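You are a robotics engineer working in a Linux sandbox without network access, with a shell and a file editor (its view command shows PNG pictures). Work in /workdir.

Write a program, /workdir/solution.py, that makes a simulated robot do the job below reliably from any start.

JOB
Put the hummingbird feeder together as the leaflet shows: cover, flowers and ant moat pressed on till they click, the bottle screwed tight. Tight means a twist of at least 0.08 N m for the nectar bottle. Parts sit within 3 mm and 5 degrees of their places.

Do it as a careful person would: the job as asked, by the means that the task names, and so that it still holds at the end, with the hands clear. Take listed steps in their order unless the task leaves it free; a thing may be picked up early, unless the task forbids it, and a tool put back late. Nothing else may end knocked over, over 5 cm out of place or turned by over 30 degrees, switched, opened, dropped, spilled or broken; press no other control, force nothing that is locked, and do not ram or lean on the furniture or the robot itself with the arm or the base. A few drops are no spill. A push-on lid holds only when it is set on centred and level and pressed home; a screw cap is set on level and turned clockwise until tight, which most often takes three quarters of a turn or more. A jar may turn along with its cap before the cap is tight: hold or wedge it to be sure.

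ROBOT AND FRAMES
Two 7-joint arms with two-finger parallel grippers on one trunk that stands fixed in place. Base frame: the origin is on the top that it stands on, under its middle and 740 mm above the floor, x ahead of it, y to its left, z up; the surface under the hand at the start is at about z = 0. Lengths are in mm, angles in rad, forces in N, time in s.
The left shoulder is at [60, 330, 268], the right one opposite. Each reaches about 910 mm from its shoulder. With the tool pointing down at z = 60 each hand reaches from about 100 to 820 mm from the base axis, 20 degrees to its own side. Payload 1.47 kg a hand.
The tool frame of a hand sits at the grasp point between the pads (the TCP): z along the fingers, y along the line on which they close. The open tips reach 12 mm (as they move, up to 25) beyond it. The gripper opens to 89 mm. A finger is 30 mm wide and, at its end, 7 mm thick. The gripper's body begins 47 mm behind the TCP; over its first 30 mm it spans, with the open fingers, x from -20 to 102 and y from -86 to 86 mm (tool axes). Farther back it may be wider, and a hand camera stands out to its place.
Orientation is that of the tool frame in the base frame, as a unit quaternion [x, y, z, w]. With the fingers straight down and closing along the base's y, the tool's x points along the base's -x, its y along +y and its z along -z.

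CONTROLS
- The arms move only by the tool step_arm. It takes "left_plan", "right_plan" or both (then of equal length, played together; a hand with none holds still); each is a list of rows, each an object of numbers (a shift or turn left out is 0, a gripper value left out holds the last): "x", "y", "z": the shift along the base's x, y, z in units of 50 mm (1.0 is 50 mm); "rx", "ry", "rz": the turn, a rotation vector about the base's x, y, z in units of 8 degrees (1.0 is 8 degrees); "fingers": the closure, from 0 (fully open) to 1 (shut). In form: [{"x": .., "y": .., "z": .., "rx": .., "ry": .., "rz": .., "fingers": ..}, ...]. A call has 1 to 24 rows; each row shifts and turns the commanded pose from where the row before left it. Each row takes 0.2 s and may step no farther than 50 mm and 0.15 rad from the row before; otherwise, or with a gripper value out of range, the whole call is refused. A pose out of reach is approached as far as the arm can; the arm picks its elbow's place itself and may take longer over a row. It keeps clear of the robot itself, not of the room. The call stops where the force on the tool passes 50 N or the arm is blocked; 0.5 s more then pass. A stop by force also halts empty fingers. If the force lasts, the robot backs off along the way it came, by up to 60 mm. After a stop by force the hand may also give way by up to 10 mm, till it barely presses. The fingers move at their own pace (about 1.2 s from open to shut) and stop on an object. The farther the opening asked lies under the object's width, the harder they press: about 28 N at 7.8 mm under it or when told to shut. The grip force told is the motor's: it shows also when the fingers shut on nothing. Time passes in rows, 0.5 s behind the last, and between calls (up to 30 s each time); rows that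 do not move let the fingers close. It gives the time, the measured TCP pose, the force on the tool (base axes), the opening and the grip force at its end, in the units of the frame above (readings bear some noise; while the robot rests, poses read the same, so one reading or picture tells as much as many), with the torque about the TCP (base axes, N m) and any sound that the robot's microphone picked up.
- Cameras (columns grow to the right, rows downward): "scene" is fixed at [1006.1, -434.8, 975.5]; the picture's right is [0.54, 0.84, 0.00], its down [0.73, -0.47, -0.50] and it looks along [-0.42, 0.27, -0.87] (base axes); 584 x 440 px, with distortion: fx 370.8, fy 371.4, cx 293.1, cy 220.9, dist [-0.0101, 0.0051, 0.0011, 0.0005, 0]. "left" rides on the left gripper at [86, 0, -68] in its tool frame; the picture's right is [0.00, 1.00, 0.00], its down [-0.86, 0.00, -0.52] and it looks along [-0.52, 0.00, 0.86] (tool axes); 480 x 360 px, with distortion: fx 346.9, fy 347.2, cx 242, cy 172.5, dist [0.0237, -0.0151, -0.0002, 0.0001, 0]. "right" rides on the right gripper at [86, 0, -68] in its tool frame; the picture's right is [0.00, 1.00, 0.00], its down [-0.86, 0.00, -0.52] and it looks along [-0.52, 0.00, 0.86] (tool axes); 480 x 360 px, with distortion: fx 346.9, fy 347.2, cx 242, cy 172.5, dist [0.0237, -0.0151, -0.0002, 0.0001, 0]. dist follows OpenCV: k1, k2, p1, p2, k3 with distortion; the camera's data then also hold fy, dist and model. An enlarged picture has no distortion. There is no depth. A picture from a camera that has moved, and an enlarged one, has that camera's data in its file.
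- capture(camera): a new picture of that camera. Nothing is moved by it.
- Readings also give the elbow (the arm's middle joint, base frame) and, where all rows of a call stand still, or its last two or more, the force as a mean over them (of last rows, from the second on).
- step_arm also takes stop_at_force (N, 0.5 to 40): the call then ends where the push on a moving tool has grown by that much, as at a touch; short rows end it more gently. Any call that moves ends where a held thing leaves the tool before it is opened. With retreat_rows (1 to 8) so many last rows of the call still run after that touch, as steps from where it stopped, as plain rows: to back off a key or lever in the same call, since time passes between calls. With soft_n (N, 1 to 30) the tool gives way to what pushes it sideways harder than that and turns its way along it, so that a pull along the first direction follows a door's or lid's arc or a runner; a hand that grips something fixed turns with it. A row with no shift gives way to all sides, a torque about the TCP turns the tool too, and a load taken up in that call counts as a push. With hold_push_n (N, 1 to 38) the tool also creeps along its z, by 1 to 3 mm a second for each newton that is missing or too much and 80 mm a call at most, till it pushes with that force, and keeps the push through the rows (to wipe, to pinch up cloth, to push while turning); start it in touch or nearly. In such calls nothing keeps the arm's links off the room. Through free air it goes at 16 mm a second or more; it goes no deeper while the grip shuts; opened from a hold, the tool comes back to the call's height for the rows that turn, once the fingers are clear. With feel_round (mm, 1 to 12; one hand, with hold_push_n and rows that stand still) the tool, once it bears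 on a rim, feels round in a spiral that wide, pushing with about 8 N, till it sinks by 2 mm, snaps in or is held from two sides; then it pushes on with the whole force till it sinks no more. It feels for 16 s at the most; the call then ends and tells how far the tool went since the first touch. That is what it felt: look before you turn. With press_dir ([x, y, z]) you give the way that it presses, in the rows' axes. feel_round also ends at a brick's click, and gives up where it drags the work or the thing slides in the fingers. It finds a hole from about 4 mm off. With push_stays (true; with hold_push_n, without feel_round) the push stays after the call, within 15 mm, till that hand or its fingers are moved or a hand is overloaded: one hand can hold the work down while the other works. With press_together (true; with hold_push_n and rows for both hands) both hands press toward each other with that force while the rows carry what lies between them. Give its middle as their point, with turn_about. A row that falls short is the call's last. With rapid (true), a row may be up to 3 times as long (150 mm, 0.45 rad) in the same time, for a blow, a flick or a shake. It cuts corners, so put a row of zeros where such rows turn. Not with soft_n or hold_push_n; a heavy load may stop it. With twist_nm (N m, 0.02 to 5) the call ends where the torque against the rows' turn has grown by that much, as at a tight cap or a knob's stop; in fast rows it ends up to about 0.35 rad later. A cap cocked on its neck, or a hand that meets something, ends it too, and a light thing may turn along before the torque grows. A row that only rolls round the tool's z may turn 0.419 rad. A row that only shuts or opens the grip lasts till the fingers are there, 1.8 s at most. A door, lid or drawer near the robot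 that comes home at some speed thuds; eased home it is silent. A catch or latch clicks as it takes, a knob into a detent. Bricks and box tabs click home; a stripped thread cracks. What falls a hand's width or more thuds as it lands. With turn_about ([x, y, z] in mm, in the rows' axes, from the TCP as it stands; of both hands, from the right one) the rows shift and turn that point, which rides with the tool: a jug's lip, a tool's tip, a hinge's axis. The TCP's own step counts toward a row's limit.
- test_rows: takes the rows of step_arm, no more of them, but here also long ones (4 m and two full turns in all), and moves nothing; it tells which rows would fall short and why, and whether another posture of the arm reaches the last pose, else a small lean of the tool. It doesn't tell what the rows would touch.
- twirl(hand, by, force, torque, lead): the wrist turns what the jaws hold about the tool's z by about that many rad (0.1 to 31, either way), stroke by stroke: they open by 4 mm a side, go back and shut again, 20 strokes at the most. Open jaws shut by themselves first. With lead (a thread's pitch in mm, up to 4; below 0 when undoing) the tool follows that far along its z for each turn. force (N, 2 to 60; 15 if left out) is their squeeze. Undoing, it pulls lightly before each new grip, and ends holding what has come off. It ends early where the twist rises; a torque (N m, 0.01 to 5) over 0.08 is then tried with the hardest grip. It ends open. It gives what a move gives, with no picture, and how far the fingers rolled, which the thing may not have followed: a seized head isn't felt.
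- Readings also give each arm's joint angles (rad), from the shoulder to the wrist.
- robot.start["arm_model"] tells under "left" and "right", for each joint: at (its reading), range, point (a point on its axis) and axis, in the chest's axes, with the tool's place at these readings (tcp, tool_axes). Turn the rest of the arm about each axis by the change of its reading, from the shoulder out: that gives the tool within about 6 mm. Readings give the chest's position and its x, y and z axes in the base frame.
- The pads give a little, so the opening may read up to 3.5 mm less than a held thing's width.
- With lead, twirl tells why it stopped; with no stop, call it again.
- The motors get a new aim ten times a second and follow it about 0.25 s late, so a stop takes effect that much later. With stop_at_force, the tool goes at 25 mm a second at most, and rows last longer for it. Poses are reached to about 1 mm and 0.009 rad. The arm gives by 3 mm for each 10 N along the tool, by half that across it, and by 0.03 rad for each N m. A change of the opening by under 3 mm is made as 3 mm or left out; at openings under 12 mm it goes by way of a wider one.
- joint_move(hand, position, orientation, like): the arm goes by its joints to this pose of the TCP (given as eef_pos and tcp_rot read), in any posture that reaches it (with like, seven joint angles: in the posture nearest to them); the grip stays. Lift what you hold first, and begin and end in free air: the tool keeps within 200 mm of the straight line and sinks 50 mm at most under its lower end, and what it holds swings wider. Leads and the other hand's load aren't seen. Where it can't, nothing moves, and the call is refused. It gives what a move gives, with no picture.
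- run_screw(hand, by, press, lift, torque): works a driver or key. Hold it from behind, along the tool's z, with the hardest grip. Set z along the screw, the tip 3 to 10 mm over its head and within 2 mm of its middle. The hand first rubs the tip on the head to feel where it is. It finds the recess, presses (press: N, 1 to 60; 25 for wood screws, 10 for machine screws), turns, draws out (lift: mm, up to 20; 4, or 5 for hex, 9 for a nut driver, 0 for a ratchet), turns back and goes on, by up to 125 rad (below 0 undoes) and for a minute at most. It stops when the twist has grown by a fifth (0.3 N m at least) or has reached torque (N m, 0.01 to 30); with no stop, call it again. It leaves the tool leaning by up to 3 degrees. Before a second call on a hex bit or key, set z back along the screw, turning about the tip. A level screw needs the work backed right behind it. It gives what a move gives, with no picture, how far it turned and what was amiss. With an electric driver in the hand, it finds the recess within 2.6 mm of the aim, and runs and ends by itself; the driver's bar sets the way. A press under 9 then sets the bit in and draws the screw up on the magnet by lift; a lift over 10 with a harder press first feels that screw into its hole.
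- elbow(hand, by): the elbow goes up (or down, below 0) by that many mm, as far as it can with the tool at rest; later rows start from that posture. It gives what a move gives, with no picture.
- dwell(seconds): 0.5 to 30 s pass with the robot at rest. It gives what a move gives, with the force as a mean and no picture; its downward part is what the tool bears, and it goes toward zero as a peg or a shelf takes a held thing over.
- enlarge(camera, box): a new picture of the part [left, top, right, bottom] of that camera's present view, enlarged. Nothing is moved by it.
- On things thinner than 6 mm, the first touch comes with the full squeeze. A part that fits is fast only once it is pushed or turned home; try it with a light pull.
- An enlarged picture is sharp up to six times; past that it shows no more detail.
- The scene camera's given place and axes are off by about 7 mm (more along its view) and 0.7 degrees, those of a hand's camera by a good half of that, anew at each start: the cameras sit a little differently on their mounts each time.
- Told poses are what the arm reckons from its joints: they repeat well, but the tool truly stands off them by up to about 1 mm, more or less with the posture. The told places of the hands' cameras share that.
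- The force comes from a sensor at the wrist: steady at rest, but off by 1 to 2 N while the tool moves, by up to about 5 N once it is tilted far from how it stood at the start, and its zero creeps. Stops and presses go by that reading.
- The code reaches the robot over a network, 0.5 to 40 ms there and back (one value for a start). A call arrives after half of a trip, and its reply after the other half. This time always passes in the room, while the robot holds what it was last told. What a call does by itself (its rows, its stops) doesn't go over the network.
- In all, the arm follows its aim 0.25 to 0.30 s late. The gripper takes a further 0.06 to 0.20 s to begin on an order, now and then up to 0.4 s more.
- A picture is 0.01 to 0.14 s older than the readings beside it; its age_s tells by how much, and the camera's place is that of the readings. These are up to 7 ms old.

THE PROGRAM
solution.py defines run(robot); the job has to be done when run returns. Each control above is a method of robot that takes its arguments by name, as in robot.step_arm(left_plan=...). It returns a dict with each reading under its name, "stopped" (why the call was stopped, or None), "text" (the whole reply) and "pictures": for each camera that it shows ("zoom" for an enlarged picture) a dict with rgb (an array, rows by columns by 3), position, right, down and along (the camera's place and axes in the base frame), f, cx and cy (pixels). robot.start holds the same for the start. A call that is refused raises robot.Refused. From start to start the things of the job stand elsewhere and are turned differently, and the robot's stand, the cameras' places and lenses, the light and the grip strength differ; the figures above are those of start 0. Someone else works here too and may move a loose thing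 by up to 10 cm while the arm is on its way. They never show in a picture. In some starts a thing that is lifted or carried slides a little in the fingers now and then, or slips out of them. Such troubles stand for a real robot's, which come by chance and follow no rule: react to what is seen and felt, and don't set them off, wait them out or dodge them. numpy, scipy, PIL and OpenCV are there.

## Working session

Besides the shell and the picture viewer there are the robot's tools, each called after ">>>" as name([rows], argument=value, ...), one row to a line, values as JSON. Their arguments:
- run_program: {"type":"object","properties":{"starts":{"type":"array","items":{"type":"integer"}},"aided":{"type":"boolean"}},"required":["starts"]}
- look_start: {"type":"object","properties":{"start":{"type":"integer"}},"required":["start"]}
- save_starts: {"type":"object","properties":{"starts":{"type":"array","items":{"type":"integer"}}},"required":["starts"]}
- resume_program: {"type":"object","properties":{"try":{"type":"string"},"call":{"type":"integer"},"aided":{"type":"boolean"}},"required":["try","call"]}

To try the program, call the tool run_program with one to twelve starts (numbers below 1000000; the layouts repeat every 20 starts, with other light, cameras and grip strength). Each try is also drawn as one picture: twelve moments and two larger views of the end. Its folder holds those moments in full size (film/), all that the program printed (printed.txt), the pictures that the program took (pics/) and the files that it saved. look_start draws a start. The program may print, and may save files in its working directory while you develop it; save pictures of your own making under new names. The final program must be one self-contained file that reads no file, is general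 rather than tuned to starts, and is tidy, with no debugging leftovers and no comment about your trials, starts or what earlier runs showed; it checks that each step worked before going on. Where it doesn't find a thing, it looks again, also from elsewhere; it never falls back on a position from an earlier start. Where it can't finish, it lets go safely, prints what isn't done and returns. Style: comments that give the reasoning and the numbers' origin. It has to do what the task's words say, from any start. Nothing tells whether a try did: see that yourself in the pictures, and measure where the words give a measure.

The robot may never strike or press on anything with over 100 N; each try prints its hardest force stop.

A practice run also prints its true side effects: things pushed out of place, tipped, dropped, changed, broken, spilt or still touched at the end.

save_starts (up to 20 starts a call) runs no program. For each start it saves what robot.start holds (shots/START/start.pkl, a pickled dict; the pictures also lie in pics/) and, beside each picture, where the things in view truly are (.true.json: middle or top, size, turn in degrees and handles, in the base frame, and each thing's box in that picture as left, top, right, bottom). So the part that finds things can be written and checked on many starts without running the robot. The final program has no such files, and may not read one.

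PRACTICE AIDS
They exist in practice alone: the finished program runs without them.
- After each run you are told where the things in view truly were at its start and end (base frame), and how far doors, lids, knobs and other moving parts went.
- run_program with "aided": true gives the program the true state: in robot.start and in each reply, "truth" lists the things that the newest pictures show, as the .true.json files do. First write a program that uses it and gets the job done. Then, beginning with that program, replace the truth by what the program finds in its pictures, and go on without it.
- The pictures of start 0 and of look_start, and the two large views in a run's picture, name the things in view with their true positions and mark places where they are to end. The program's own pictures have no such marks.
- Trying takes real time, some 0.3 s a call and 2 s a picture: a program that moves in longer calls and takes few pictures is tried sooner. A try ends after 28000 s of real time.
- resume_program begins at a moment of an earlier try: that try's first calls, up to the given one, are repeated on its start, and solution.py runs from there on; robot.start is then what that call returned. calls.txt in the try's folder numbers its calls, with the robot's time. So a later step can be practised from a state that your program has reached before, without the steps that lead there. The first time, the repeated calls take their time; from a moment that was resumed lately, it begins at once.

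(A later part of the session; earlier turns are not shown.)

```bash
cd /workdir && cat src/34_fit.py src/36_find.py
```

```text
# ---------------------------------------------------------------- fitting shapes to pictures

def edge_normals(corners):
    along = unit(np.roll(corners, -1, 0) - corners)
    return along[:, ::-1] * (1, -1)


def outside_by(corners, pixels):
    """How many pixels each point lies outside a convex outline; below zero inside."""
    normals = edge_normals(corners)
    return (pixels @ normals.T - (corners * normals).sum(1)).max(1)


def contour(shape, pose, view, spacing):
    """Points on the lines that the shape shows from this camera, about spacing pixels apart.

    Returns their places in the shape's frame, the lines' normals in the picture (pointing off the
    shape's colour), and each one's kind: 0 outline, 1 hole, 2 stripe."""
    camera = (view.at - pose[0]) @ pose[1]

    def traced(points, step):
        places = pose[0] + points @ pose[1].T
        depths = view.depth(places)[:, None]
        ahead = depths[:, 0] >= min(30, depths.max())
        # Divided by its depth, a point moves evenly along a line in the picture.
        ends = np.c_[np.c_[points, np.ones(len(points))] / np.maximum(depths, 5), view.project(places)][ahead]
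        hull = outline_of(ends[:, 4:])
        corners, ends = ends[hull, 4:], ends[np.r_[hull, hull[0]]]
        run = np.r_[0, np.cumsum(np.linalg.norm(np.diff(ends[:, 4:], axis=0), axis=1) + 1e-6)]
        stops = np.interp(np.arange(step / 2, run[-1] + step / 2, step), run, np.arange(len(run)))
        side = np.minimum(stops.astype(int), len(hull) - 1)
        samples = ends[side] + (ends[side + 1] - ends[side]) * (stops - side)[:, None]
        return corners, samples[:, :3] / samples[:, 3:4], samples[:, 4:], edge_normals(corners)[side]

    found = []

    def keep(trace, wanted, sign, kind):
        found.append(np.c_[trace[1], sign * trace[3], np.full(len(trace[1]), kind)][wanted])

    def clear_of(trace, others):
        clear = [outside_by(other[0], trace[2]) > 0.5 for other in others if len(other[0]) > 2]
        return np.all(clear + [np.ones(len(trace[2]), bool)], 0)

    pieces = [traced(piece, spacing) for piece in shape.pieces]
    for trace in pieces:
        keep(trace, clear_of(trace, [other for other in pieces if other is not trace]), 1, 0)
    for points, hiders in shape.holes:
        if unit(camera - points[0])[2] > 0.2:
            trace = traced(points, spacing / 3)
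            keep(trace, clear_of(trace, [pieces[i] for i in hiders]), -1, 1)
    for points in shape.stripes:
        trace = traced(points, spacing)
        keep(trace, (unit(trace[1] * (1, 1, 0)) * unit(camera - trace[1])).sum(1) > 0.25, 1, 2)
    found = np.vstack(found)
    return found[:, :3], found[:, 3:5], found[:, 5]


def matches(shape, pose, view, reach, colour):
    """Looks up to reach mm to both sides of the shape's contour for the picture's own lines.

    Returns the contour points that the picture can show, for each the normal of the plane through
    the camera and the line that was found, and how clear that line is, from 0 to 1."""
    scale = view.pixels_per_mm(pose[0] + pose[1] @ shape.centre)
    local, normals, kinds = contour(shape, pose, view, np.clip(shape.size * scale / 45, 2, 8))
    points = pose[0] + local @ pose[1].T
    shown = view.shows(points)
    if shown.sum() < 8:
        return np.zeros((0, 3)), np.zeros((0, 3)), np.zeros(0)
    local, normals, kinds, pixels = local[shown], normals[shown], kinds[shown], view.project(points[shown])
    half = int(max(reach * scale, 2)) + 1
    steps = np.arange(-half - 4, half + 5)
    across = pixels[:, None] + steps[:, None] * normals[:, None]
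    logs, tint = view.sample(view.logs, across), view.sample(colour, across)
    middle = np.arange(4, len(steps) - 4)
    # An edge is a change of colour; it counts fully where the part's own colour ends there.
    linear = np.exp(logs / 2)
    change = np.linalg.norm(linear[:, middle + 1] - linear[:, middle - 1], axis=-1)
    fall = logs[:, middle - 3] - logs[:, middle + 3]
    if shape.colour == 'dark':
        ending = np.clip(-2 * fall.min(-1), 0, 1)  # a ratio, which also holds in deep shade
    else:
        ending = np.maximum(tint[:, middle - 3] - tint[:, middle + 3], (kinds[:, None] == 1) * fall.max(-1)).clip(0, 1)
    clear = np.tanh(change / 0.8) * (0.15 + 0.85 * np.tanh(ending / 0.4))
    # A stripe is a narrow dip in the green.
    dip = np.clip(np.minimum(logs[:, middle - 4, 1], logs[:, middle + 4, 1]) - logs[:, middle, 1], 0, None)
    change = np.where(kinds[:, None] == 2, dip, change)
    clear = np.where(kinds[:, None] == 2, np.tanh(dip / 0.2), clear)
    padded = np.pad(change, ((0, 0), (1, 1)), constant_values=np.inf)
    peaks = (change >= padded[:, :-2]) & (change >= padded[:, 2:])
    best = np.argmax(peaks * clear * np.exp(-0.5 * (steps[middle] / half) ** 2), 1).clip(1, len(middle) - 2)
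    each = np.arange(len(best))
    before, top, after = (change[each, best + i] for i in (-1, 0, 1))
    offset = steps[middle][best] + np.clip((after - before) / (2 * (2 * top - before - after) + 1e-6), -1, 1)
    hits = pixels + offset[:, None] * normals
    planes = unit(np.cross(view.rays(hits), view.rays(hits + normals[:, ::-1] * (1, -1))))
    return local, planes, (peaks * clear)[each, best]


def fit(shape, pose, views, slack, reaches=(8, 5, 3, 2, 1.2), frame=np.eye(3)):
    """Moves a shape from a first guess till its contour lies on the lines in the views.

    slack: how far the guess may be off, as three shifts and three turns in the axes of frame.
    Returns the pose and the share of the contour that the worst of the views bears out."""
    colours = [view.colour(shape.colour) for view in views]
    (start, first_rotation), rotation = pose, pose[1]
    centre = first = start + rotation @ shape.centre
    hold = np.kron(np.eye(2), frame.T) / np.array(slack, float)[:, None]
    for reach in reaches:
        found = [matches(shape, (centre - rotation @ shape.centre, rotation), view, reach, colour)
                 for view, colour in zip(views, colours)]
        local, planes, clear = (np.concatenate(column) for column in zip(*found))
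        which = np.repeat(np.arange(len(views)), [len(each[0]) for each in found])
        cameras = np.array([view.at for view in views])[which]
        pixel = np.array([1 / view.pixels_per_mm(centre) for view in views])[which]
        for narrowing in (0.6, 0.3, 0.2, 0.2):
            arms = (local - shape.centre) @ rotation.T
            misses = (planes * (centre + arms - cameras)).sum(1)
            spread = np.maximum(reach * narrowing, 0.7 * pixel)
            # Neighbouring points share their errors, so together they weigh as about 30 would.
            weights = clear / (1 + (misses / spread) ** 2) ** 2 / spread ** 2 * 30 * len(views) / max(len(local), 30)
            slopes = np.c_[planes, np.cross(arms, planes)]
            moved = hold @ np.r_[centre - first, turn_between(first_rotation, rotation)]
            step = np.linalg.solve(slopes.T * weights @ slopes + hold.T @ hold,
                                   -slopes.T @ (weights * misses) - hold.T @ moved)
            centre, rotation = centre + step[:3], turn(step[3:]) @ rotation
    borne = np.minimum(clear / 0.5, 1) * (np.abs(misses) < 0.35 + shape.size / 300 + pixel)
    share = min(borne[which == i].sum() / max((which == i).sum(), 25) for i in range(len(views)))
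    return (centre - rotation @ shape.centre, rotation), float(share)


# ---------------------------------------------------------------- finding things on the table

REACHED = (-330, -930), (1030, 930)  # the corners of all that the arms can get at
CELL = 20.0


def stereo_points(first, second):
    """Points in the room from two views side by side, wherever both show the same marking."""
    right = unit(second.at - first.at)
    along = unit(first.axes[:, 2] - first.axes[:, 2] @ right * right)
    span, focal = 96, first.focal[0]  # 96 px of disparity reach as near as 220 mm
    columns, rows = np.meshgrid(np.arange(-span, first.size[0]), np.arange(first.size[1]))
    rays = (along + (columns[..., None] - first.middle[0]) / focal * right
            + (rows[..., None] - first.middle[1]) / focal * np.cross(along, right))
    greys = [view.sample(view.logs.mean(-1), view.project(view.at + 500 * rays)) for view in (first, second)]
    matcher = cv2.StereoSGBM_create(0, span, 7, 200, 1200, 1, 0, 15, 80, 1)
    shift = matcher.compute(*(np.clip((grey - 2.4) * 80, 0, 255).astype('u1') for grey in greys)) / 16
    slopes = [cv2.Sobel(grey, cv2.CV_32F, 1, 0) / 8 for grey in
              (greys[0], first.sample(greys[1], np.dstack([columns + span - shift, rows])))]
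    both, one, two = (cv2.blur(a * b, (7, 7)) for a, b in (slopes, slopes[:1] * 2, slopes[1:] * 2))
    good = (shift > 5) & (np.abs(slopes[0]) > 0.03) & (both > 0.9 * np.sqrt(np.abs(one * two)))
    points = first.at + rays[good] * focal * length(second.at - first.at) / shift[good, None]
    return points[first.shows(points, 6) & second.shows(points, 6)]


def leaflet_corners(points):
    """The corners of the sloping plane that holds most of the tall points, from the table up."""
    points = points[:: max(1, len(points) // 4000)]
    random, best = np.random.default_rng(0), np.zeros(len(points), bool)
    for _ in range(300 if len(points) > 300 else 0):
        first = points[random.integers(len(points))]
        near = np.linalg.norm(points - first, axis=1) < 300
        normal = unit(np.cross(*(random.choice(points[near], 2) - first)))
        on_it = near & (np.abs((points - first) @ normal) < 7)
        if 0.25 < abs(normal[2]) < 0.93 and on_it.sum() > best.sum() and points[on_it, 2].std() > 15:
            best = on_it
    if not best.any():
        return None
    for _ in range(2):
        middle = points[best].mean(0)
        normal = np.linalg.svd(points[best] - middle, full_matrices=False)[2][2]
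        best = (np.abs((points - middle) @ normal) < 8) & (np.linalg.norm(points - middle, axis=1) < 300)
    across = unit(np.cross(Z, normal))
    up = np.cross(normal, across)
    # The print ends about 12 mm short of the card's edges.
    left, right = np.percentile((points[best] - middle) @ across, (0.5, 99.5)) + (-15, 15)
    top = np.percentile((points[best] - middle) @ up, 99.5) + 20
    return np.array([middle + a * across + b * up for a, b in
                     ((left, -middle[2] / up[2]), (right, -middle[2] / up[2]), (right, top), (left, top))])


def leaflet_columns(corners):
    """Columns under the card and under its stand, which reaches 25 mm past the upper edge."""
    across, up = corners[1] - corners[0], corners[3] - corners[0]
    wide, deep, radius = length(across), length(up[:2]), 14
    return np.array([(*(corners[0] + across * a / wide + up * b / deep)[:2], radius, up[2] * min(b + 6, deep) / deep)
                     for a in np.linspace(radius - 3, wide - radius + 3, int(wide / 18))
                     for b in np.arange(radius - 3, deep + 25 - radius / 2, 16)])


def cell_columns(points):
    """Columns over the cells that hold many points and have such neighbours: no chance matches."""
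    cells, which, counts = np.unique(np.round(points[:, :2] / CELL), axis=0, return_inverse=True, return_counts=True)
    columns = np.array([(*cells[i] * CELL, CELL * 0.7, np.sort(points[which.ravel() == i, 2])[-6] + 10)
                        for i in np.flatnonzero(counts >= 15)]).reshape(-1, 4)
    alike = (np.abs(columns[:, None] - columns) < (1.5 * CELL, 1.5 * CELL, 1, 90)).all(-1)
    return columns[alike.sum(1) >= 3]


def tall_things(pairs):
    """The leaflet's corners, if it was seen, and columns for it and for all else that is tall."""
    points = np.vstack([stereo_points(*pair) for pair in pairs])
    points = points[(points[:, 2] > TALL) & ((points[:, :2] > REACHED[0]) & (points[:, :2] < REACHED[1])).all(1)]
    robot = np.vstack([MAST_BALLS] + [pairs[0][0].balls[hand][:5] for hand in HANDS])
    points = points[ball_gaps(points[:, None], 0, robot) > 45]
    corners = leaflet_corners(points)
    if corners is None:
        return None, cell_columns(points)
    card = leaflet_columns(corners)
    rest = cell_columns(points)
    beside = np.linalg.norm(rest[:, None, :2] - card[:, :2], axis=-1).min(1, initial=99) > 2 * CELL
    return corners, np.vstack([card, rest[beside]])


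def dark_lines(dark):
    """Of a map of darkness with pixels of about 4 mm, what is narrow: not the floor or a shadow."""
    return np.minimum(cv2.morphologyEx(dark, cv2.MORPH_TOPHAT, np.ones((11, 11), 'u1')) / 0.1, 1)


class TopView:
    """Views straightened onto a plane at about the parts' height and blended into one map."""

    STEP = 4.0

    def __init__(self, views, leaflet, low, high, height=18.0):
        x, y = np.meshgrid(*(np.arange(a, b, self.STEP) for a, b in zip(low, high)))
        self.points = np.dstack([x, y, np.full(x.shape, height)])
        self.views, self.weights, self.maps = views, [], {}
        for view in views:
            printed = np.zeros(view.rgb.shape[:2], 'u1')
            if leaflet is not None:
                # The leaflet's pictures show the same parts. Only what is before the camera is drawn.
                steps = np.linspace(0, 1, 30)[:, None]
                rim = np.vstack([a + steps * (b - a) for a, b in zip(leaflet, np.roll(leaflet, 1, 0))])
                if (view.depth(rim) > 30).sum() > 3:
                    fill(printed, view.project(rim[view.depth(rim) > 30]))
            seen = view.shows(self.points) & (view.sample(printed, view.project(self.points)) == 0)
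            self.weights.append((seen * (500 / np.linalg.norm(self.points - view.at, axis=-1)) ** 4).astype('f4'))
        self.seen = (sum(self.weights) > 0.05 * min(np.max(self.weights), 1)).astype('f4')

    def blend(self, colour):
        if colour not in self.maps:
            total, weights = 0, 1e-9
            for view, weight in zip(self.views, self.weights):
                pixels = view.project(self.points)
                if colour in ('pink', 'wood'):
                    weight = weight * view.sample(view.unbleached, pixels)
                total, weights = total + weight * view.sample(view.colour(colour), pixels), weights + weight
            image = (total / weights * self.seen).astype('f4')
            self.maps[colour] = dark_lines(image) if colour == 'dark' else image
        return self.maps[colour]

    def vouch_for(self, place, radius):
        """Lets the surroundings of a place count as table, whatever their colour."""
        near = np.linalg.norm((self.points - place)[..., :2], axis=-1) < radius
        self.maps['grey'] = np.maximum(self.blend('grey'), near * self.seen)

    def band(self, image, inner, outer, least_seen, half=0.0, angle=0.0):
        """Round each place, the mean of an image between two distances from a line 2 half long.
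        Where less than the least share of that band was seen, the unseen counts as zero."""
        steps = np.arange(-int((half + outer) / self.STEP), int((half + outer) / self.STEP) + 1) * self.STEP
        u, v = turn(-angle * Z)[:2, :2] @ np.reshape(np.meshgrid(steps, steps), (2, -1))
        distance = np.hypot(np.maximum(np.abs(u) - half, 0), v).reshape(len(steps), -1)
        kernel = ((distance >= inner) & (distance <= outer)).astype('f4')
        total, seen = (cv2.filter2D(each, -1, kernel / kernel.sum(), borderType=cv2.BORDER_CONSTANT)
                       for each in (image, self.seen))
        return total / np.maximum(seen, least_seen)

    def places(self, bands, half=0.0):
        """The spots (score, place, angle) that best match a pattern of bands (colour, inner and
        outer radius, weight), best first. Only those with grey round them are on this table."""
        angles = around(2 + 2 * int(half / 4))[:1 + int(half / 4)]
        scores = np.array([sum(weight * self.band(self.blend(colour), inner, outer, 0.6 if weight > 0 else 0.2, half, angle)
                               for colour, inner, outer, weight in bands) for angle in angles])
        size = bands[0][2]
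        best = scores.max(0) * np.clip(self.band(self.blend('grey'), size + 15, size + 60, 0.33) / 0.45, 0, 1)
        spots = []
        while best.max() > 0.12 and len(spots) < 8:
            at = np.unravel_index(best.argmax(), best.shape)
            spots.append((float(best[at]), self.points[at], angles[scores[(slice(None), *at)].argmax()]))
            best[np.linalg.norm(self.points - self.points[at], axis=-1) < 2 * size + half] = 0
        return spots


def silhouette_guesses(shape, rests, view, near, within):
    """Slides the shape's silhouette in each resting pose over the picture, up to within mm from a
    place. Returns the poses where they cover most of the colour and least else, best first."""
    shrink = min(1.0, 48 / (shape.size * view.pixels_per_mm(near)))
    colour, hidden = (cv2.resize(image, None, fx=shrink, fy=shrink, interpolation=cv2.INTER_AREA)
                      for image in (view.colour(shape.colour), view.robot_mask))
    gain = np.where(hidden, -0.1, (dark_lines(colour) if shape.colour == 'dark' else colour) - 0.5).astype('f4')
    pixel, slide, half = view.project(near), int(within * view.pixels_per_mm(near) * shrink) + 1, 34
    corner = np.round(pixel * shrink) - half - slide
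    window = cv2.warpAffine(gain, np.c_[np.eye(2), -corner], (2 * (half + slide) + 1,) * 2, borderValue=-0.2)
    guesses = []
    for rest in rests:
        height = shape.middle(rest)[2]
        at = view.ground(pixel, height) - rest[1] @ shape.centre
        stamp = np.zeros((2 * half + 1,) * 2, 'u1')
        for piece in shape.screens:
            fill(stamp, (view.project(at + piece @ rest[1].T) - pixel) * shrink + half)
        scores = cv2.matchTemplate(window, stamp.astype('f4'), cv2.TM_CCORR)
        _, score, _, best = cv2.minMaxLoc(scores)
        centre = view.ground((corner + best + half + 0.5) / shrink - 0.5, height)
        guesses.append((score, (centre - rest[1] @ shape.centre, rest[1])))
    return [pose for _, pose in sorted(guesses, key=lambda guess: -guess[0])]


def tilt_of(pose):
    return angle_between(pose[1][:, 2], Z)


def lying(pose):
    """Whether a part is on its side, where it can have rolled to any angle."""
    return abs(pose[1][2, 2]) < 0.95


def measure(shape, guess, view, floors):
    """Fits a thing that lies about. floors(place) gives the heights that it can lie on there.

    One picture tells distance and a slight tilt poorly. So the thing is taken to rest on a floor
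    as guessed, unless it fits clearly better leaning, or even lying on something unknown."""
    loose, share = fit(shape, guess, [view], (8, 8, 3, 0.12, 0.12, 0.3))
    found = [(loose, share - 0.2)]
    starts = [(guess, guess[1], 0.003, 0.0), (loose, loose[1], 0.03, 0.1)]
    if length(shape.middle(loose) - shape.middle(guess)) > 4:
        starts.append((loose, guess[1], 0.003, 0.0))
    for near, rotation, lean, doubt in starts:
        middle = shape.middle(near)
        for floor in floors(middle):
            height = shape.middle(shape.standing(rotation, middle, floor))[2]
            start = shape.standing(rotation, view.ground(view.project(middle), height), floor)
            pose, share = fit(shape, start, [view], (8, 8, 0.4, 0.3 if lying(start) else lean, lean, 0.3),
                              frame=turn(azimuth(rotation[:, 2]) * Z))
            found.append((pose, share - doubt))
    return best_of((pose, share - 0.3 * (shape.lowest(pose) < -3)) for pose, share in found)


def measure_held(shape, guess, view):
    """Fits a held thing, in the tool frame. It counts as slid only if that fits well and clearly
    better: among the fingers' edges and shadows a poor fit is found almost anywhere."""
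    def fitted(start, slack, reaches):
        pose, share = fit(shape, compose(view.tool, start), [view], slack, reaches, view.tool[1])
        return compose(invert(view.tool), pose), share

    firm = fitted(guess, (1.5, 0.5, 1.5, 0.005, 0.02, 0.02), (3, 2, 1.2))
    if firm[1] > 0.93:
        return firm
    pads = (tip_reach(view.width) - 10) * Z
    slides = [(5 * way, np.eye(3)) for way in (0 * X, X, -X, Z, -Z)]
    slides += [(pads - turn(by * Y) @ pads, turn(by * Y)) for by in both_ways(0.15, 0.35)]
    slack = 4, 1, 4, 0.03, 0.15, 0.05
    slid = best_of(fitted(compose(slide, guess), slack, (8, 5, 3, 2, 1.2)) for slide in slides)
    return slid if slid[1] > max(firm[1] + 0.07, 0.83) else firm


def outline_points(shape, pose, view):
    return pose[0] + contour(shape, pose, view, 4)[0] @ pose[1].T


def shown_share(shape, pose, view):
    return view.shows(outline_points(shape, pose, view)).mean()


def recognise(kind, view, near, floors, within=35):
    """The pose and share of the best fit to a part that lies within some mm of a place. A fit that
    is mostly hidden counts for less, as a few stray edges would bear it out. So does one that is
    farther off, which may be a neighbour."""
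    guesses = []
    for rests in kind.rests:
        poses = [kind.shape.standing(rest, near, floors(near)[0]) for rest in rests]
        guesses += silhouette_guesses(kind.shape, poses, view, near, within)[:kind.tries]

    def judged(guess):
        pose, share = measure(kind.shape, guess, view, floors)
        off = length((kind.shape.middle(pose) - near)[:2])
        return pose, share * min(1, shown_share(kind.shape, pose, view) / 0.6) - max(off - 10, 0) / 500

    best = best_of(map(judged, guesses))
    if kind.shape.stripes:  # they look the same end for end
        flipped = 2 * np.vstack(kind.shape.stripes).mean(0), turn(np.pi * X)
        best = best_of([best, judged(compose(best[0], flipped))])
    return best


def spokes_turned(pose, view):
    """The ring's pose with its x axis along one of its six spokes, which the outline doesn't show."""
    points = pose[0] + circle(74, 11, 180) @ pose[1].T
    light = view.sample(view.logs.max(-1), view.project(points)[None])[0]
    thin = np.clip(np.minimum(np.roll(light, 3), np.roll(light, -3)) - light, 0, 0.3) * view.shows(points)
    return pose[0], pose[1] @ turn(np.angle(thin @ np.exp(6j * around(180))) / 6 * Z)
```

```bash
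cd /workdir && cat src/40_rig.py
```

```text
# ---------------------------------------------------------------- moving and looking

# In transit the hand stays over all that may lie on the table unseen.
UNSEEN = np.array([[0, 0, 5000, 45.0]])


def other(hand):
    return 'left' if hand == 'right' else 'right'


def outward(hand):
    return np.sign(SHOULDER[hand][1])


def from_shoulder(hand, places):
    return np.linalg.norm((places - SHOULDER[hand])[..., :2], axis=-1)


def camera_pose(at, along):
    """The tool pose that puts its camera at a place, looking along a way, with the picture level."""
    along = unit(along)
    right = unit(np.cross(Z, along))
    return compose((at, np.c_[right, np.cross(along, right), along]), invert(CAMERA_MOUNT))


def drawn_back(pose, by):
    return shifted(pose, -by * pose[1][:, 2])


class Rig:
    """The robot with its latest readings and what is known to be in its way. One arm works at a
    time; the other waits, folded up high."""

    def __init__(self, robot):
        self.robot, self.now, self.parked = robot, dict(robot.start), set()
        self.clicked = False  # whether a click was heard since a part was last brought to its seat
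        self.fits = 0  # how many push fits hold, by their sounds: they snap home and pop apart
        self.zero = {hand: np.zeros(3) for hand in HANDS}  # what the force sensors read untouched
        self.correction = {hand: NO_CORRECTION for hand in HANDS}
        self.calibration = {hand: 0.0 for hand in HANDS}
        self.mount = {hand: compose(invert(self.pose(hand)), told_pose(robot.start['pictures'][hand]))
                      for hand in HANDS}
        self.load = {hand: NO_BALLS for hand in HANDS}
        self.waiting = {hand: self.balls(hand)[:5] for hand in HANDS}  # each arm as last parked
        self.trail = {hand: [] for hand in HANDS}  # both ends of each leg since the arm was parked
        self.barred = {hand: [] for hand in HANDS}  # postures in which it met something unknown
        self.obstacles = {}
        # No wall stands within these discs (x, y, radius): round the mast, round the arms' feet,
        # which need this room to turn, round the hands as they started and straight ahead.
        self.free = [(0, 0, 125), (480, 0, 250)]
        for hand in HANDS:
            self.free += [(*SHOULDER[hand][:2], 190), (*self.pose(hand)[0][:2], 120), (400, 300 * outward(hand), 200)]

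    def call(self, control, **arguments):
        reply = getattr(self.robot, control)(**arguments)
        self.now.update(reply)
        heard = str(reply.get('heard'))
        self.clicked |= 'snap' in heard
        self.fits += heard.count('snap') - heard.count('pop')
        return reply

    def pose(self, hand):
        return np.array(self.now[hand + '_eef_pos']), Rotation.from_quat(self.now[hand + '_tcp_rot']).as_matrix()

    def joints(self, hand):
        return np.array(self.now[hand + '_joint angles'])

    def width(self, hand):
        return self.now[hand + '_gripper_width']

    def twist(self, hand):
        return self.now[hand + '_wrist_torque'][2]

    def force(self, hand):
        return self.now[hand + '_force'] - self.zero[hand]

    def force_at_rest(self, hand):
        self.call('dwell', seconds=0.5)
        return self.force(hand)

    def tare(self, hand):
        self.zero[hand] += self.force_at_rest(hand)

    def balls(self, hand):
        (at, rotation), load = self.pose(hand), self.load[hand]
        return np.vstack([robot_balls(hand, self.joints(hand), self.width(hand)),
                          np.c_[at + load[:, :3] @ rotation.T, load[:, 3]]])

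    def columns(self, without=()):
        return np.vstack([NO_BALLS] + [each for thing, each in self.obstacles.items() if thing not in without])

    def space(self, hand, width=None, without=(), extra=NO_BALLS, loaded=True, planning=False):
        """The room for one arm. For planning, the other arm counts as parked."""
        columns = np.vstack([extra, self.columns(without)])
        second = self.waiting[other(hand)] if planning else self.balls(other(hand))
        fixed = np.vstack([MAST_BALLS, second])
        return Space(hand, self.width(hand) if width is None else width, columns, fixed,
                     np.array(self.free, float), self.load[hand] if loaded else NO_BALLS, self.barred[hand])

    def free_hands(self, place):
        """The empty hands, first the one that is handier for a place or is at work already."""
        return sorted((hand for hand in HANDS if not len(self.load[hand])), key=lambda hand: (
            max(abs(from_shoulder(hand, place) - 420), 130) + 100 * (hand in self.parked)))

    def use(self, hand):
        self.park(other(hand))
        self.parked.discard(hand)

    def park(self, hand, best=0.9):
        """Folds an arm up, if it can be turned outward by the best angle."""
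        if hand not in self.parked:
            options = list(product((0.9, 0.45, 0.0), around(6)))
            ways = [[(SHOULDER[hand] + 210 * heading(out * outward(hand)) + 290 * Z, turn(yaw * Z) @ DOWN)]
                    for out, yaw in options]
            try:
                self.reach(hand, ways, np.array([2 * abs(out - best) for out, _ in options]))
            except NoWay:
                if not self.trail[hand]:
                    raise
                self.retrace(hand)
                return self.park(hand, best)
            self.parked.add(hand)
            self.waiting[hand], self.trail[hand] = self.balls(hand), []

    def retrace(self, hand):
        """Backs out of a tight corner along the last two legs, which were free on the way in."""
        earlier, last = self.trail[hand][:-4], self.trail[hand][-4:]
        for joints in last[::-1]:
            self.leg(hand, joints)
        self.trail[hand] = earlier

    def reach(self, hand, ways, extra_costs=0.0, space=None, least_gap=0.0):
        """Travels to the first pose of the cheapest of the ways and returns that way's index."""
        costs, joints = (space or self.space(hand)).postures(ways, self.joints(hand), least_gap)
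        costs = costs + extra_costs
        order = [int(i) for i in np.argsort(costs) if np.isfinite(costs[i])]
        for count, spare, search in ((4, 12, False), (1, 12, True), (4, 5, False), (3, 3, True)):
            for i in order[:count]:
                legs = self.space(hand, extra=UNSEEN).path(self.joints(hand), joints[i],
                                                           self.trail[hand][-10:], spare, search)
                if legs and all(self.leg(hand, each) for each in legs):
                    return i
        raise NoWay(f'the {hand} hand finds no way there')

    def leg(self, hand, joints, splits=3):
        """Goes to a posture along the straight line in joint space. False if that is refused."""
        start = self.joints(hand)
        if not bulges(hand, start, joints):
            with suppress(self.robot.Refused):
                stopped = self.joint_move(hand, joints)
                if stopped and 'left the tool' not in stopped:
                    self.barred[hand].append(self.joints(hand))
                    self.joint_move(hand, start)
                if stopped:
                    raise Failed(f'the {hand} arm was stopped: {stopped}')
                self.trail[hand] += [start, joints]
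                return True
        return splits > 0 and all(self.leg(hand, end, splits - 1) for end in ((start + joints) / 2, joints))

    def joint_move(self, hand, joints):
        position, rotation = tool_at(hand, joints)
        return self.call('joint_move', hand=hand, position=position.tolist(), like=joints.tolist(),
                         orientation=Rotation.from_matrix(rotation).as_quat().tolist())['stopped']

    def step(self, hand, rows, **options):
        """Plays rows and says why they were stopped, if they were."""
        return self.call('step_arm', **{hand + '_plan': rows}, **options)['stopped']

    def rows(self, hand, pose):
        at, rotation = self.pose(hand)
        shift, spin = pose[0] - at, turn_between(rotation, pose[1])
        count = int(np.ceil(max(length(shift) / 30, length(spin) / 0.12, 1)))
        values = np.r_[shift / 50, np.degrees(spin) / 8] / count
        return [dict(zip(('x', 'y', 'z', 'rx', 'ry', 'rz'), values.tolist()))] * min(count, 24)

    def line(self, hand, pose):
        stopped = self.step(hand, self.rows(hand, pose))
        if 'left the tool' in str(stopped):  # no obstacle; the opening tells what is still held
            stopped = self.step(hand, self.rows(hand, pose))
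        if stopped:
            raise Failed(f'the {hand} arm was stopped: {stopped}')

    def shift(self, hand, by):
        self.line(hand, shifted(self.pose(hand), by))

    def feel(self, hand, pose, force=3.5):
        """Goes straight to a pose unless it touches something. Returns how far short it ended."""
        self.step(hand, self.rows(hand, pose), stop_at_force=force)
        return length(pose[0] - self.pose(hand)[0])

    def push(self, hand, force):
        """Bears straight down with a force, which lasts till the next move."""
        self.step(hand, [{}] * 2, hold_push_n=force, press_dir=[0, 0, -1])

    def roll(self, hand, angle, step, **options):
        """Turns the hand about the upright, clockwise from above, in rows of at most step rad."""
        count = min(int(abs(angle) / step) + 1, 24)
        return self.step(hand, [{'rz': -np.degrees(np.clip(angle / count, -step, step)) / 8}] * count, **options)

    def spin(self, hand):
        """The last joint's angle, counted clockwise from above when the fingers point down."""
        return self.joints(hand)[6] * SENSE[hand][6]

    def free_roll(self, hand, without):
        """The least and the most spin to which the hand can roll from where it is."""
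        spins = np.linspace(-2.9, 2.9, 59)
        joints = np.tile(self.joints(hand), (len(spins), 1))
        joints[:, 6] = spins * SENSE[hand][6]
        blocked = spins[self.space(hand, without=without).gaps(joints).min(0) < 3]
        first = blocked[blocked < self.spin(hand)].max(initial=-3.0) + 0.1
        last = blocked[blocked >= self.spin(hand)].min(initial=3.0) - 0.1
        if last - first < 1.9:
            raise NoWay(f'the {hand} hand has no room to turn')
        return first, last

    def fingers(self, hand, width):
        self.step(hand, [{'fingers': float(np.clip(1 - width / OPEN, 0, 1))}])

    def view_of(self, hand, picture):
        balls = {each: self.balls(each) for each in HANDS}
        if hand not in HANDS:
            return View(picture, balls)
        return View(picture, balls, hand, self.correction[hand], self.mount[hand], self.width(hand))

    def capture(self, camera):
        return self.view_of(camera, self.call('capture', camera=camera)['pictures'][camera])

    def enlarge(self, hand, box):
        return self.view_of(hand, self.call('enlarge', camera=hand, box=[float(b) for b in box])['pictures']['zoom'])

    def close_up(self, hand, point, size):
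        """An enlarged picture, at least size mm wide and high, round a point."""
        picture = self.robot.start['pictures'][hand]
        at, axes = compose(compose(self.pose(hand), self.mount[hand]), self.correction[hand])
        x, y, depth = (point - at) @ axes
        high, wide = picture['rgb'].shape[:2]
        half = vec(wide, high) / 2 * np.clip(picture['f'] * size / max(depth, 1) / high, 1 / 6, 1)
        middle = vec(picture['cx'], picture['cy']) + picture['f'] * vec(x, y) / max(depth, 1)
        middle = np.clip(middle, half, vec(wide, high) - half)
        view = self.enlarge(hand, np.r_[middle - half, middle + half])
        view.far = depth
        return view

    def calibrate(self, hand):
        """Finds how the camera truly sits from where it shows the open fingers, which stand in the
        picture's lower corners. Before a dark background it is tried again at the next stop."""
        if self.calibration[hand] > 0.9 or self.width(hand) < OPEN - 2:
            return
        views = [self.enlarge(hand, box) for box in ((0, 210, 200, 360), (280, 210, 480, 360))]
        for view in views:
            view.robot_mask[:] = 0
        tool, camera = views[0].tool, (views[0].at, views[0].axes)
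        # The camera may sit 10 mm off, but the fit only holds on to edges within about 3 mm.
        steps = (0, 4, -4, 8, -8)
        for off in sorted((vec(right, 0, along) for right in steps for along in steps), key=length):
            seen, share = fit(fingers_shape(self.width(hand)), shifted(tool, camera[1] @ off), views,
                              (4, 4, 4, 0.005, 0.005, 0.005), (7, 5, 3, 2, 1, 0.6), tool[1])
            if share > self.calibration[hand]:
                self.calibration[hand] = share
                self.correction[hand] = compose(invert(views[0].told), compose(tool, compose(invert(seen), camera)))
            if share > 0.9:
                return

    def aim(self, hand, point, distance, spread, shunned=()):
        """Puts the camera at a distance from a point, with a free sight of all within spread mm of
        it, and if it can not from the shunned directions."""
        sides = np.array([heading(yaw) * np.cos(up) + Z * np.sin(up) for yaw in around(12) for up in (1.3, 1.05, 0.8, 0.55)])
        space = self.space(hand)
        steps = np.linspace(0.3, 0.9, 9)
        sight = point + distance * steps[:, None] * sides[:, None]
        widths = spread * (1 - steps)
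        robot = np.vstack([space.fixed, self.balls(hand)[:5]])
        blocked = -np.minimum(space.room_gaps(sight, widths).min((0, 2)), ball_gaps(sight, widths, robot))
        costs = 2 * np.abs(np.arcsin(sides[:, 2]) - 1.05) + 0.15 * np.clip(blocked, 0, 40)
        for side in shunned:
            costs += 1.5 * (sides @ side > 0.85)
        return sides[self.reach(hand, [[camera_pose(point + side * distance, -side)] for side in sides], costs, least_gap=12)]
```

```bash
cd /workdir && cat src/50_table.py
```

```text
# ---------------------------------------------------------------- keeping track of the parts

# Where each hand's camera surveys from, 540 mm up (x, y outward, heading in degrees): ahead, out
# to its own side, back at the robot's feet and across the middle.
SURVEY_STOPS = (400, 250, 12), (370, 250, 100), (590, 260, 180), (380, 400, -90)
NOT_SURVEYED = np.array([[0, 0, 5000, 290.0]])  # higher than the leaflet
SPOTS = np.array([(x, y, 0.0) for x in range(100, 720, 15) for y in range(-450, 451, 15)])


class Part:
    """One thing on the table. Its pose is None while it is missing, and rough till a close view
    bears it out."""

    def __init__(self, kind):
        self.kind, self.shape, self.name = kind, kind.shape, kind.name
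        self.pose = self.view = None
        self.last_place = None  # where it was before it went missing
        self.missed_at = []  # where it was looked for in vain
        self.seen_from = []  # the directions of the close looks so far
        self.misses = []  # the hands and grips that were tried on it
        self.taken_from = []  # the tool's rotations in those tries
        self.given_room_by = []  # the things that were moved out of its way
        self.leeway = 150  # whoever laid it down had this much room for a hand round it
        self.failures = 0  # how often in a row it was not got hold of
        self.tries = self.doubts = 0

    @property
    def place(self):
        return self.shape.middle(self.pose)

    def grasps(self, grip):
        """The tool's poses for a grip. Being round, a lying part counts as rolled to x upward."""
        at, rotation = self.pose
        if lying(self.pose):
            rotation = leaning(tilt_of(self.pose), [azimuth(-rotation[:, 2])])[0]
        return [compose((at, rotation), pose) for pose in grip.poses]

    def doubt(self, why):
        """A picture that doesn't bear the part out stops the work on it. But the light may be at
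        fault, so each third time the fingers' touch has to do."""
        self.doubts += 1
        if self.doubts % 3:
            raise Failed(f'the {self.name} {why}')


class Table:
    """Where the parts are, loose or mounted in the feeder, and how they are found again."""

    def __init__(self, rig):
        self.rig, self.leaflet = rig, None
        names = ('basin', 'ring', 'cover', 'bottle', 'moat', 'board') + ('flower',) * 4
        self.parts = [Part(KINDS[name]) for name in names]
        self.basin, self.ring, self.cover, self.bottle, self.moat, self.board = self.parts[:6]
        self.flowers = self.parts[6:]
        self.frame = np.zeros(3), np.eye(3)  # the feeder's foot, with x toward a port of the cover
        self.mounted = {}  # for each part in the feeder, where its foot is in that frame
        self.standing_room = [(0, 0)] + [SHOULDER[hand][:2] for hand in HANDS]

    @property
    def anchor(self):
        """The mounted part that shows best where the feeder is."""
        return [part for part in (self.basin, self.ring, self.cover) if part in self.mounted][-1]

    def note(self, part, pose, view=None):
        """Records a pose, with the view that bears it out."""
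        if part in self.mounted:
            return self.note_mounted(part, pose, view)
        part.pose, part.view = pose, view
        if pose is None:
            self.rig.obstacles.pop(part, None)
        else:
            self.rig.obstacles[part] = part.shape.columns(pose) + (view is None) * vec(0, 0, 5, 5)
        if view is not None:
            self.rig.free.append((*part.place[:2], part.leeway))

    def note_mounted(self, part, pose, view):
        """The feeder counts as standing where it was, till a close view shows it elsewhere."""
        if view is None:
            part.pose = pose or compose(self.frame, (self.mounted[part], np.eye(3)))
            return
        # The cover looks the same each quarter turn; the nearest keeps the ports' order.
        turned = azimuth(pose[1][:, 0] @ self.frame[1]) if part is self.cover else 0
        self.set_frame(pose[0], turn(((turned + np.pi / 4) % (np.pi / 2) - np.pi / 4) * Z) @ self.frame[1])

    def set_frame(self, place, rotation):
        self.frame = place * (1, 1, 0), rotation
        for part, seat in self.mounted.items():
            self.mount(part, seat)

    def mount(self, part, seat):
        self.mounted[part] = seat
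        part.pose = compose(self.frame, (seat, np.eye(3)))
        self.rig.obstacles[part] = part.shape.columns(part.pose)

    def unmount(self, part):
        del self.mounted[part]
        self.note(part, part.pose)

    def seats(self, part):
        """Where a part can go, in the feeder's frame: on the axis, or in a port that is free."""
        if part not in self.flowers:
            return [part.kind.seat * Z]
        return [port + part.kind.seat * Z for port in PORTS
                if all(length((seat - port)[:2]) > 1 for seat in self.mounted.values())]

    def place_of(self, seat):
        return self.frame[0] + self.frame[1] @ seat

    def floors(self, part):
        """A function that gives the heights on which the part can lie at a place, likeliest first."""
        def heights(place):
            if part in self.mounted:
                return [self.mounted[part][2]]
            raised = []  # heights, each with how far inside its edge the place is
            if self.board.pose is not None and part is not self.board:
                local = (place - self.board.pose[0]) @ self.board.pose[1]
                raised.append((12.0, (vec(172.5, 35) - np.abs(local[:2])).min()))
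            off_axis = length((place - self.frame[0])[:2])
            if self.cover in self.mounted:
                raised.append((43.0, 63 - off_axis))
            for seat in self.seats(part) if self.mounted else ():
                apart = length((place - self.place_of(seat))[:2])
                raised.append((seat[2] + part.kind.loose, -apart / 2))
            on_spokes = self.ring in self.mounted and part in self.flowers and 53 < off_axis < 100
            return (sorted((height for height, inside in raised if inside > -10), reverse=True)
                    + [0.0] * all(inside < 10 for _, inside in raised) + [33.0] * on_spokes)
        return heights

    def spot_costs(self, places, part, room, ignored=()):
        """How bad places are for setting a part down with room mm round its middle. Both hands
        should get there with the fingers down, and turn all round without meeting what is tall."""
        columns = self.rig.columns([part, *ignored])
        beside = np.linalg.norm(places[:, None, :2] - columns[:, :2], axis=-1) - columns[:, 2]
        known = np.array(self.standing_room, float)
        shortfalls = (
            (room - beside.min(1, initial=room), 12),
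            (part.shape.size / 2 + 10 - beside.min(1, initial=room), 1),
            (175 - beside[:, columns[:, 3] > 100].min(1, initial=175), 15),
            (240 - np.linalg.norm(places, axis=1), 15),  # the mast
            (50 + outside_by(known[outline_of(known)], places[:, :2]), 20),  # the table's edge
            *((np.abs(from_shoulder(hand, places) - 445) - 155, 25) for hand in HANDS))
        return sum(np.maximum(short, 0) / per_unit for short, per_unit in shortfalls)

    def neighbours(self, part, within):
        """The other parts that lie within some mm of a part's middle, the nearest first."""
        gaps = {each: (np.linalg.norm(columns[:, :2] - part.place[:2], axis=1) - columns[:, 2]).min()
                for each, columns in self.rig.obstacles.items() if each in self.parts and each is not part}
        return sorted((each for each in gaps if gaps[each] < within), key=gaps.get)

    def free_spot(self, part, near, room):
        """The best place a little way from a given one, and its cost."""
        away = np.linalg.norm((SPOTS - near)[:, :2], axis=1)
        costs = self.spot_costs(SPOTS, part, room) + np.abs(away - 70) / 1000
        return SPOTS[costs.argmin()], costs.min()

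    def survey(self):
        """Looks over all that the arms can reach, in stereo pairs that also show what is tall. The
        last view is the scene camera's, which helps where a hand's camera is overexposed."""
        rig, pairs = self.rig, []
        rig.obstacles.setdefault('tall', NOT_SURVEYED)
        for hand in sorted(HANDS, key=lambda each: each in rig.parked):
            rig.use(hand)
            scene = rig.capture('scene')  # the second time round both arms are out of its way
            stops = [(vec(x, y * outward(hand), 540), np.radians(way * outward(hand)))
                     for x, y, way in SURVEY_STOPS]
            while stops:
                poses = [camera_pose(at, heading(way + aside) * 0.62 - Z * 0.79)
                         for at, way in stops for aside in (0, 0.25, -0.25)]
                ways = [[shifted(pose, side * 30 * pose[1][:, 1]) for side in sides]
                        for pose in poses for sides in ((1, -1), (-1, 1))]
                try:
                    choice = rig.reach(hand, ways, np.tile([0, 0, 0.6, 0.6, 0.6, 0.6], len(stops)))
                except NoWay:
                    break  # the other stops overlap these
                rig.calibrate(hand)
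                first = rig.capture(hand)
                rig.line(hand, ways[choice][1])
                pairs.append((first, rig.capture(hand)))
                del stops[choice // 6]
        if not pairs:
            raise Failed('no camera gets a view of the table')
        if not self.mounted:
            self.leaflet, rig.obstacles['tall'] = tall_things(pairs)
            if self.leaflet is not None:
                self.standing_room += [corner[:2] for corner in self.leaflet[:2]]
        return [view for pair in pairs for view in pair] + [scene]

    def take_stock(self):
        views = self.survey()
        self.spot(views, [part for part in self.parts if part.pose is None])
        if self.board.pose is not None:
            sockets = self.board.place + SOCKETS @ self.board.pose[1].T
            views.sort(key=lambda view: -view.shows(sockets).sum() * view.pixels_per_mm(sockets[1]))
            any(self.refine_board(view) for view in views[:4])

    def refine_board(self, view):
        """Its long edges fit as well end for end or slid along, so those are tried too. The fit wins
        that has the most points borne out, less those that are not."""
        (at, rotation), found = self.board.pose, []
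        for end, slide in product((0, np.pi), [0] + both_ways(10, 20, 32)):
            pose, share = fit(BOARD, (at + slide * rotation[:, 0], rotation @ turn(end * Z)), [view],
                              (10, 10, 0.2, 0.002, 0.002, 0.05), (12, 8, 5, 3, 2))
            shown = view.shows(outline_points(BOARD, pose, view)).sum()
            found.append((pose, shown * (share - 0.3 - 0.01 * end - length(pose[0] - at) / 1000), share))
        pose, _, share = best_of(found)
        return self.accept(self.board, pose, share, view)

    def spot(self, views, parts, bounds=REACHED):
        """Gives each missing part the best place in the views that nothing else explains."""
        alike = {part.shape.colour for part in parts if part not in self.mounted}
        for view in views:
            for each in self.mounted:
                if each.shape.colour in alike:
                    view.hide(each.shape, each.pose, 6)
        top = TopView(views, self.leaflet, *bounds)
        if self.mounted:
            top.vouch_for(self.frame[0], 100)
        places = {kind: top.places(kind.pattern, kind.half) for kind in {each.kind for each in parts}}
        for part in parts:
            def merit(found):
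                score, place, _ = found
                for each in self.parts:
                    if (each.pose is not None and each not in self.mounted
                            and each.shape.colour == part.shape.colour
                            and length((each.place - place)[:2]) < each.shape.size / 2):
                        score -= 1 if each.kind is part.kind or each.view is not None else 0.3
                return score - self.is_mounted_at(part, place, 45)

            def rank(found):
                return merit(found) - 0.25 * sum(length((at - found[1])[:2]) < 30 for at in part.missed_at)

            best = max((found for found in places[part.kind] if merit(found) > 0.33), key=rank, default=None)
            if best is not None:
                self.guess(part, best[1], turn(best[2] * Z) @ part.kind.rests[0][0])
                self.standing_room.append(best[1][:2])

    def is_mounted_at(self, part, place, within):
        """Whether another part of its kind sits in the feeder there. To pull at that one would lift
        the whole feeder."""
        return any(each.kind is part.kind and each is not part and length((self.place_of(seat) - place)[:2]) < within
                   for each, seat in self.mounted.items())

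    def guess(self, part, place, rotation):
        self.note(part, part.shape.standing(rotation, place, self.floors(part)(place)[0]))

    def look_at(self, place, distance, spread, shunned=()):
        """Aims an empty hand's camera at a place. Returns the hand, if one gets a view of it, and
        the side that it looks from."""
        for hand in self.rig.free_hands(place):
            self.rig.use(hand)
            for farther in (1, 1.5, 2.2):
                try:
                    return hand, self.rig.aim(hand, place, distance * farther, spread, shunned)
                except NoWay:
                    continue
        return None, None

    def searches(self, part):
        """Views in which to seek a missing part, each with the corners of what they show well: twice
        from higher up over its last place, then of the whole table for a few guesses, and last the
        scene camera's alone."""
        sides = []
        for _ in range(0 if part.last_place is None else 2):
            hand, side = self.look_at(part.last_place, 400, 100, sides)
            if hand:
                sides.append(side)
                yield [self.rig.capture(hand)], (part.last_place[:2] - 330, part.last_place[:2] + 330)
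        views = self.survey()
        yield from [(views, REACHED)] * 3 + [(views[-1:], REACHED)] * 2

    def locate(self, part):
        """Looks closely at a part, and seeks it if it isn't where it was."""
        if part.pose is not None:
            part.last_place = part.place * (1, 1, 0)
            if self.study(part):
                return
        if part in self.flowers and any(each in self.mounted for each in self.flowers):
            self.locate(self.cover)  # to tell it from those in the feeder, which may have shifted
        for views, bounds in self.searches(part):
            self.spot(views, [part], bounds)
            if part.pose is not None and self.study(part):
                return
        raise Missing(f'the {part.name} is nowhere to be seen')

    def study(self, part):
        """Takes a close look at a part, and at what lies so near that the fingers must mind it."""
        size = part.shape.size
        hand, side = self.look_at(part.place, 165 + 0.55 * size, size / 2, part.seen_from[-2:])
        part.seen_from += [side] * bool(hand)
        if not hand or not self.identify(part, hand):
            part.missed_at.append(part.place)
            self.note(part, None)
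            return False
        for each in self.neighbours(part, size / 2 + 30):
            if each is self.board or (each.view is None and each not in self.mounted):
                self.identify(each, hand)
        return True

    def close_up(self, part, hand, margin):
        """A picture of a part without what stands before it, is mounted over it or looks like it."""
        view = self.rig.close_up(hand, part.place, part.shape.size + margin)
        order = list(self.mounted)
        rank = order.index(part) if part in order else len(order)
        for each in self.parts:
            if each is part or each.pose is None or (each.view is None and each not in order):
                continue
            if each.kind is part.kind or each in order[rank:]:
                view.hide(each.shape, each.pose)
            elif part not in order or each not in order:
                view.hide(each.shape, each.pose, before=part.place)
        return view

    def identify(self, part, hand):
        """Finds a part's pose anew in a picture from where the hand is."""
        view = self.close_up(part, hand, 60)
        if part is self.board:
            return self.refine_board(view)
        pose, share = recognise(part.kind, view, part.place, self.floors(part))
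        return self.accept(part, spokes_turned(pose, view) if part is self.ring else pose, share, view)

    def confirm(self, part, hand):
        """Sees that a loose part is still as it was, if enough of it shows from where the hand is."""
        view = self.close_up(part, hand, 50)
        return shown_share(part.shape, part.pose, view) < 0.35 or self.accept(
            part, *measure(part.shape, part.pose, view, self.floors(part)), view)

    def track(self, hand, held=None):
        """Measures where the feeder is now, looking past the part that the hand holds. For the moat
        the bottle tells it better still, as that is half as far from the camera."""
        def follow(part, reaches):
            view = self.close_up(part, hand, 20)
            if held is not None:
                view.hide(held.part.shape, compose(view.tool, held.pose))
            slack = 6, 6, 0.3, 0.003, 0.003, 0.15
            return self.accept(part, *fit(part.shape, part.pose, [view], slack, reaches), view)

        found = follow(self.anchor, (12, 8, 5, 3, 2, 1.2))
        if found and (self.moat in self.mounted or held and held.part is self.moat):
            follow(self.bottle, (5, 3, 2, 1.2))
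        return found

    def accept(self, part, pose, share, view):
        good = share > part.kind.enough and not self.is_mounted_at(part, part.shape.middle(pose), 22)
        if good:
            self.note(part, pose, view)
        return good
```

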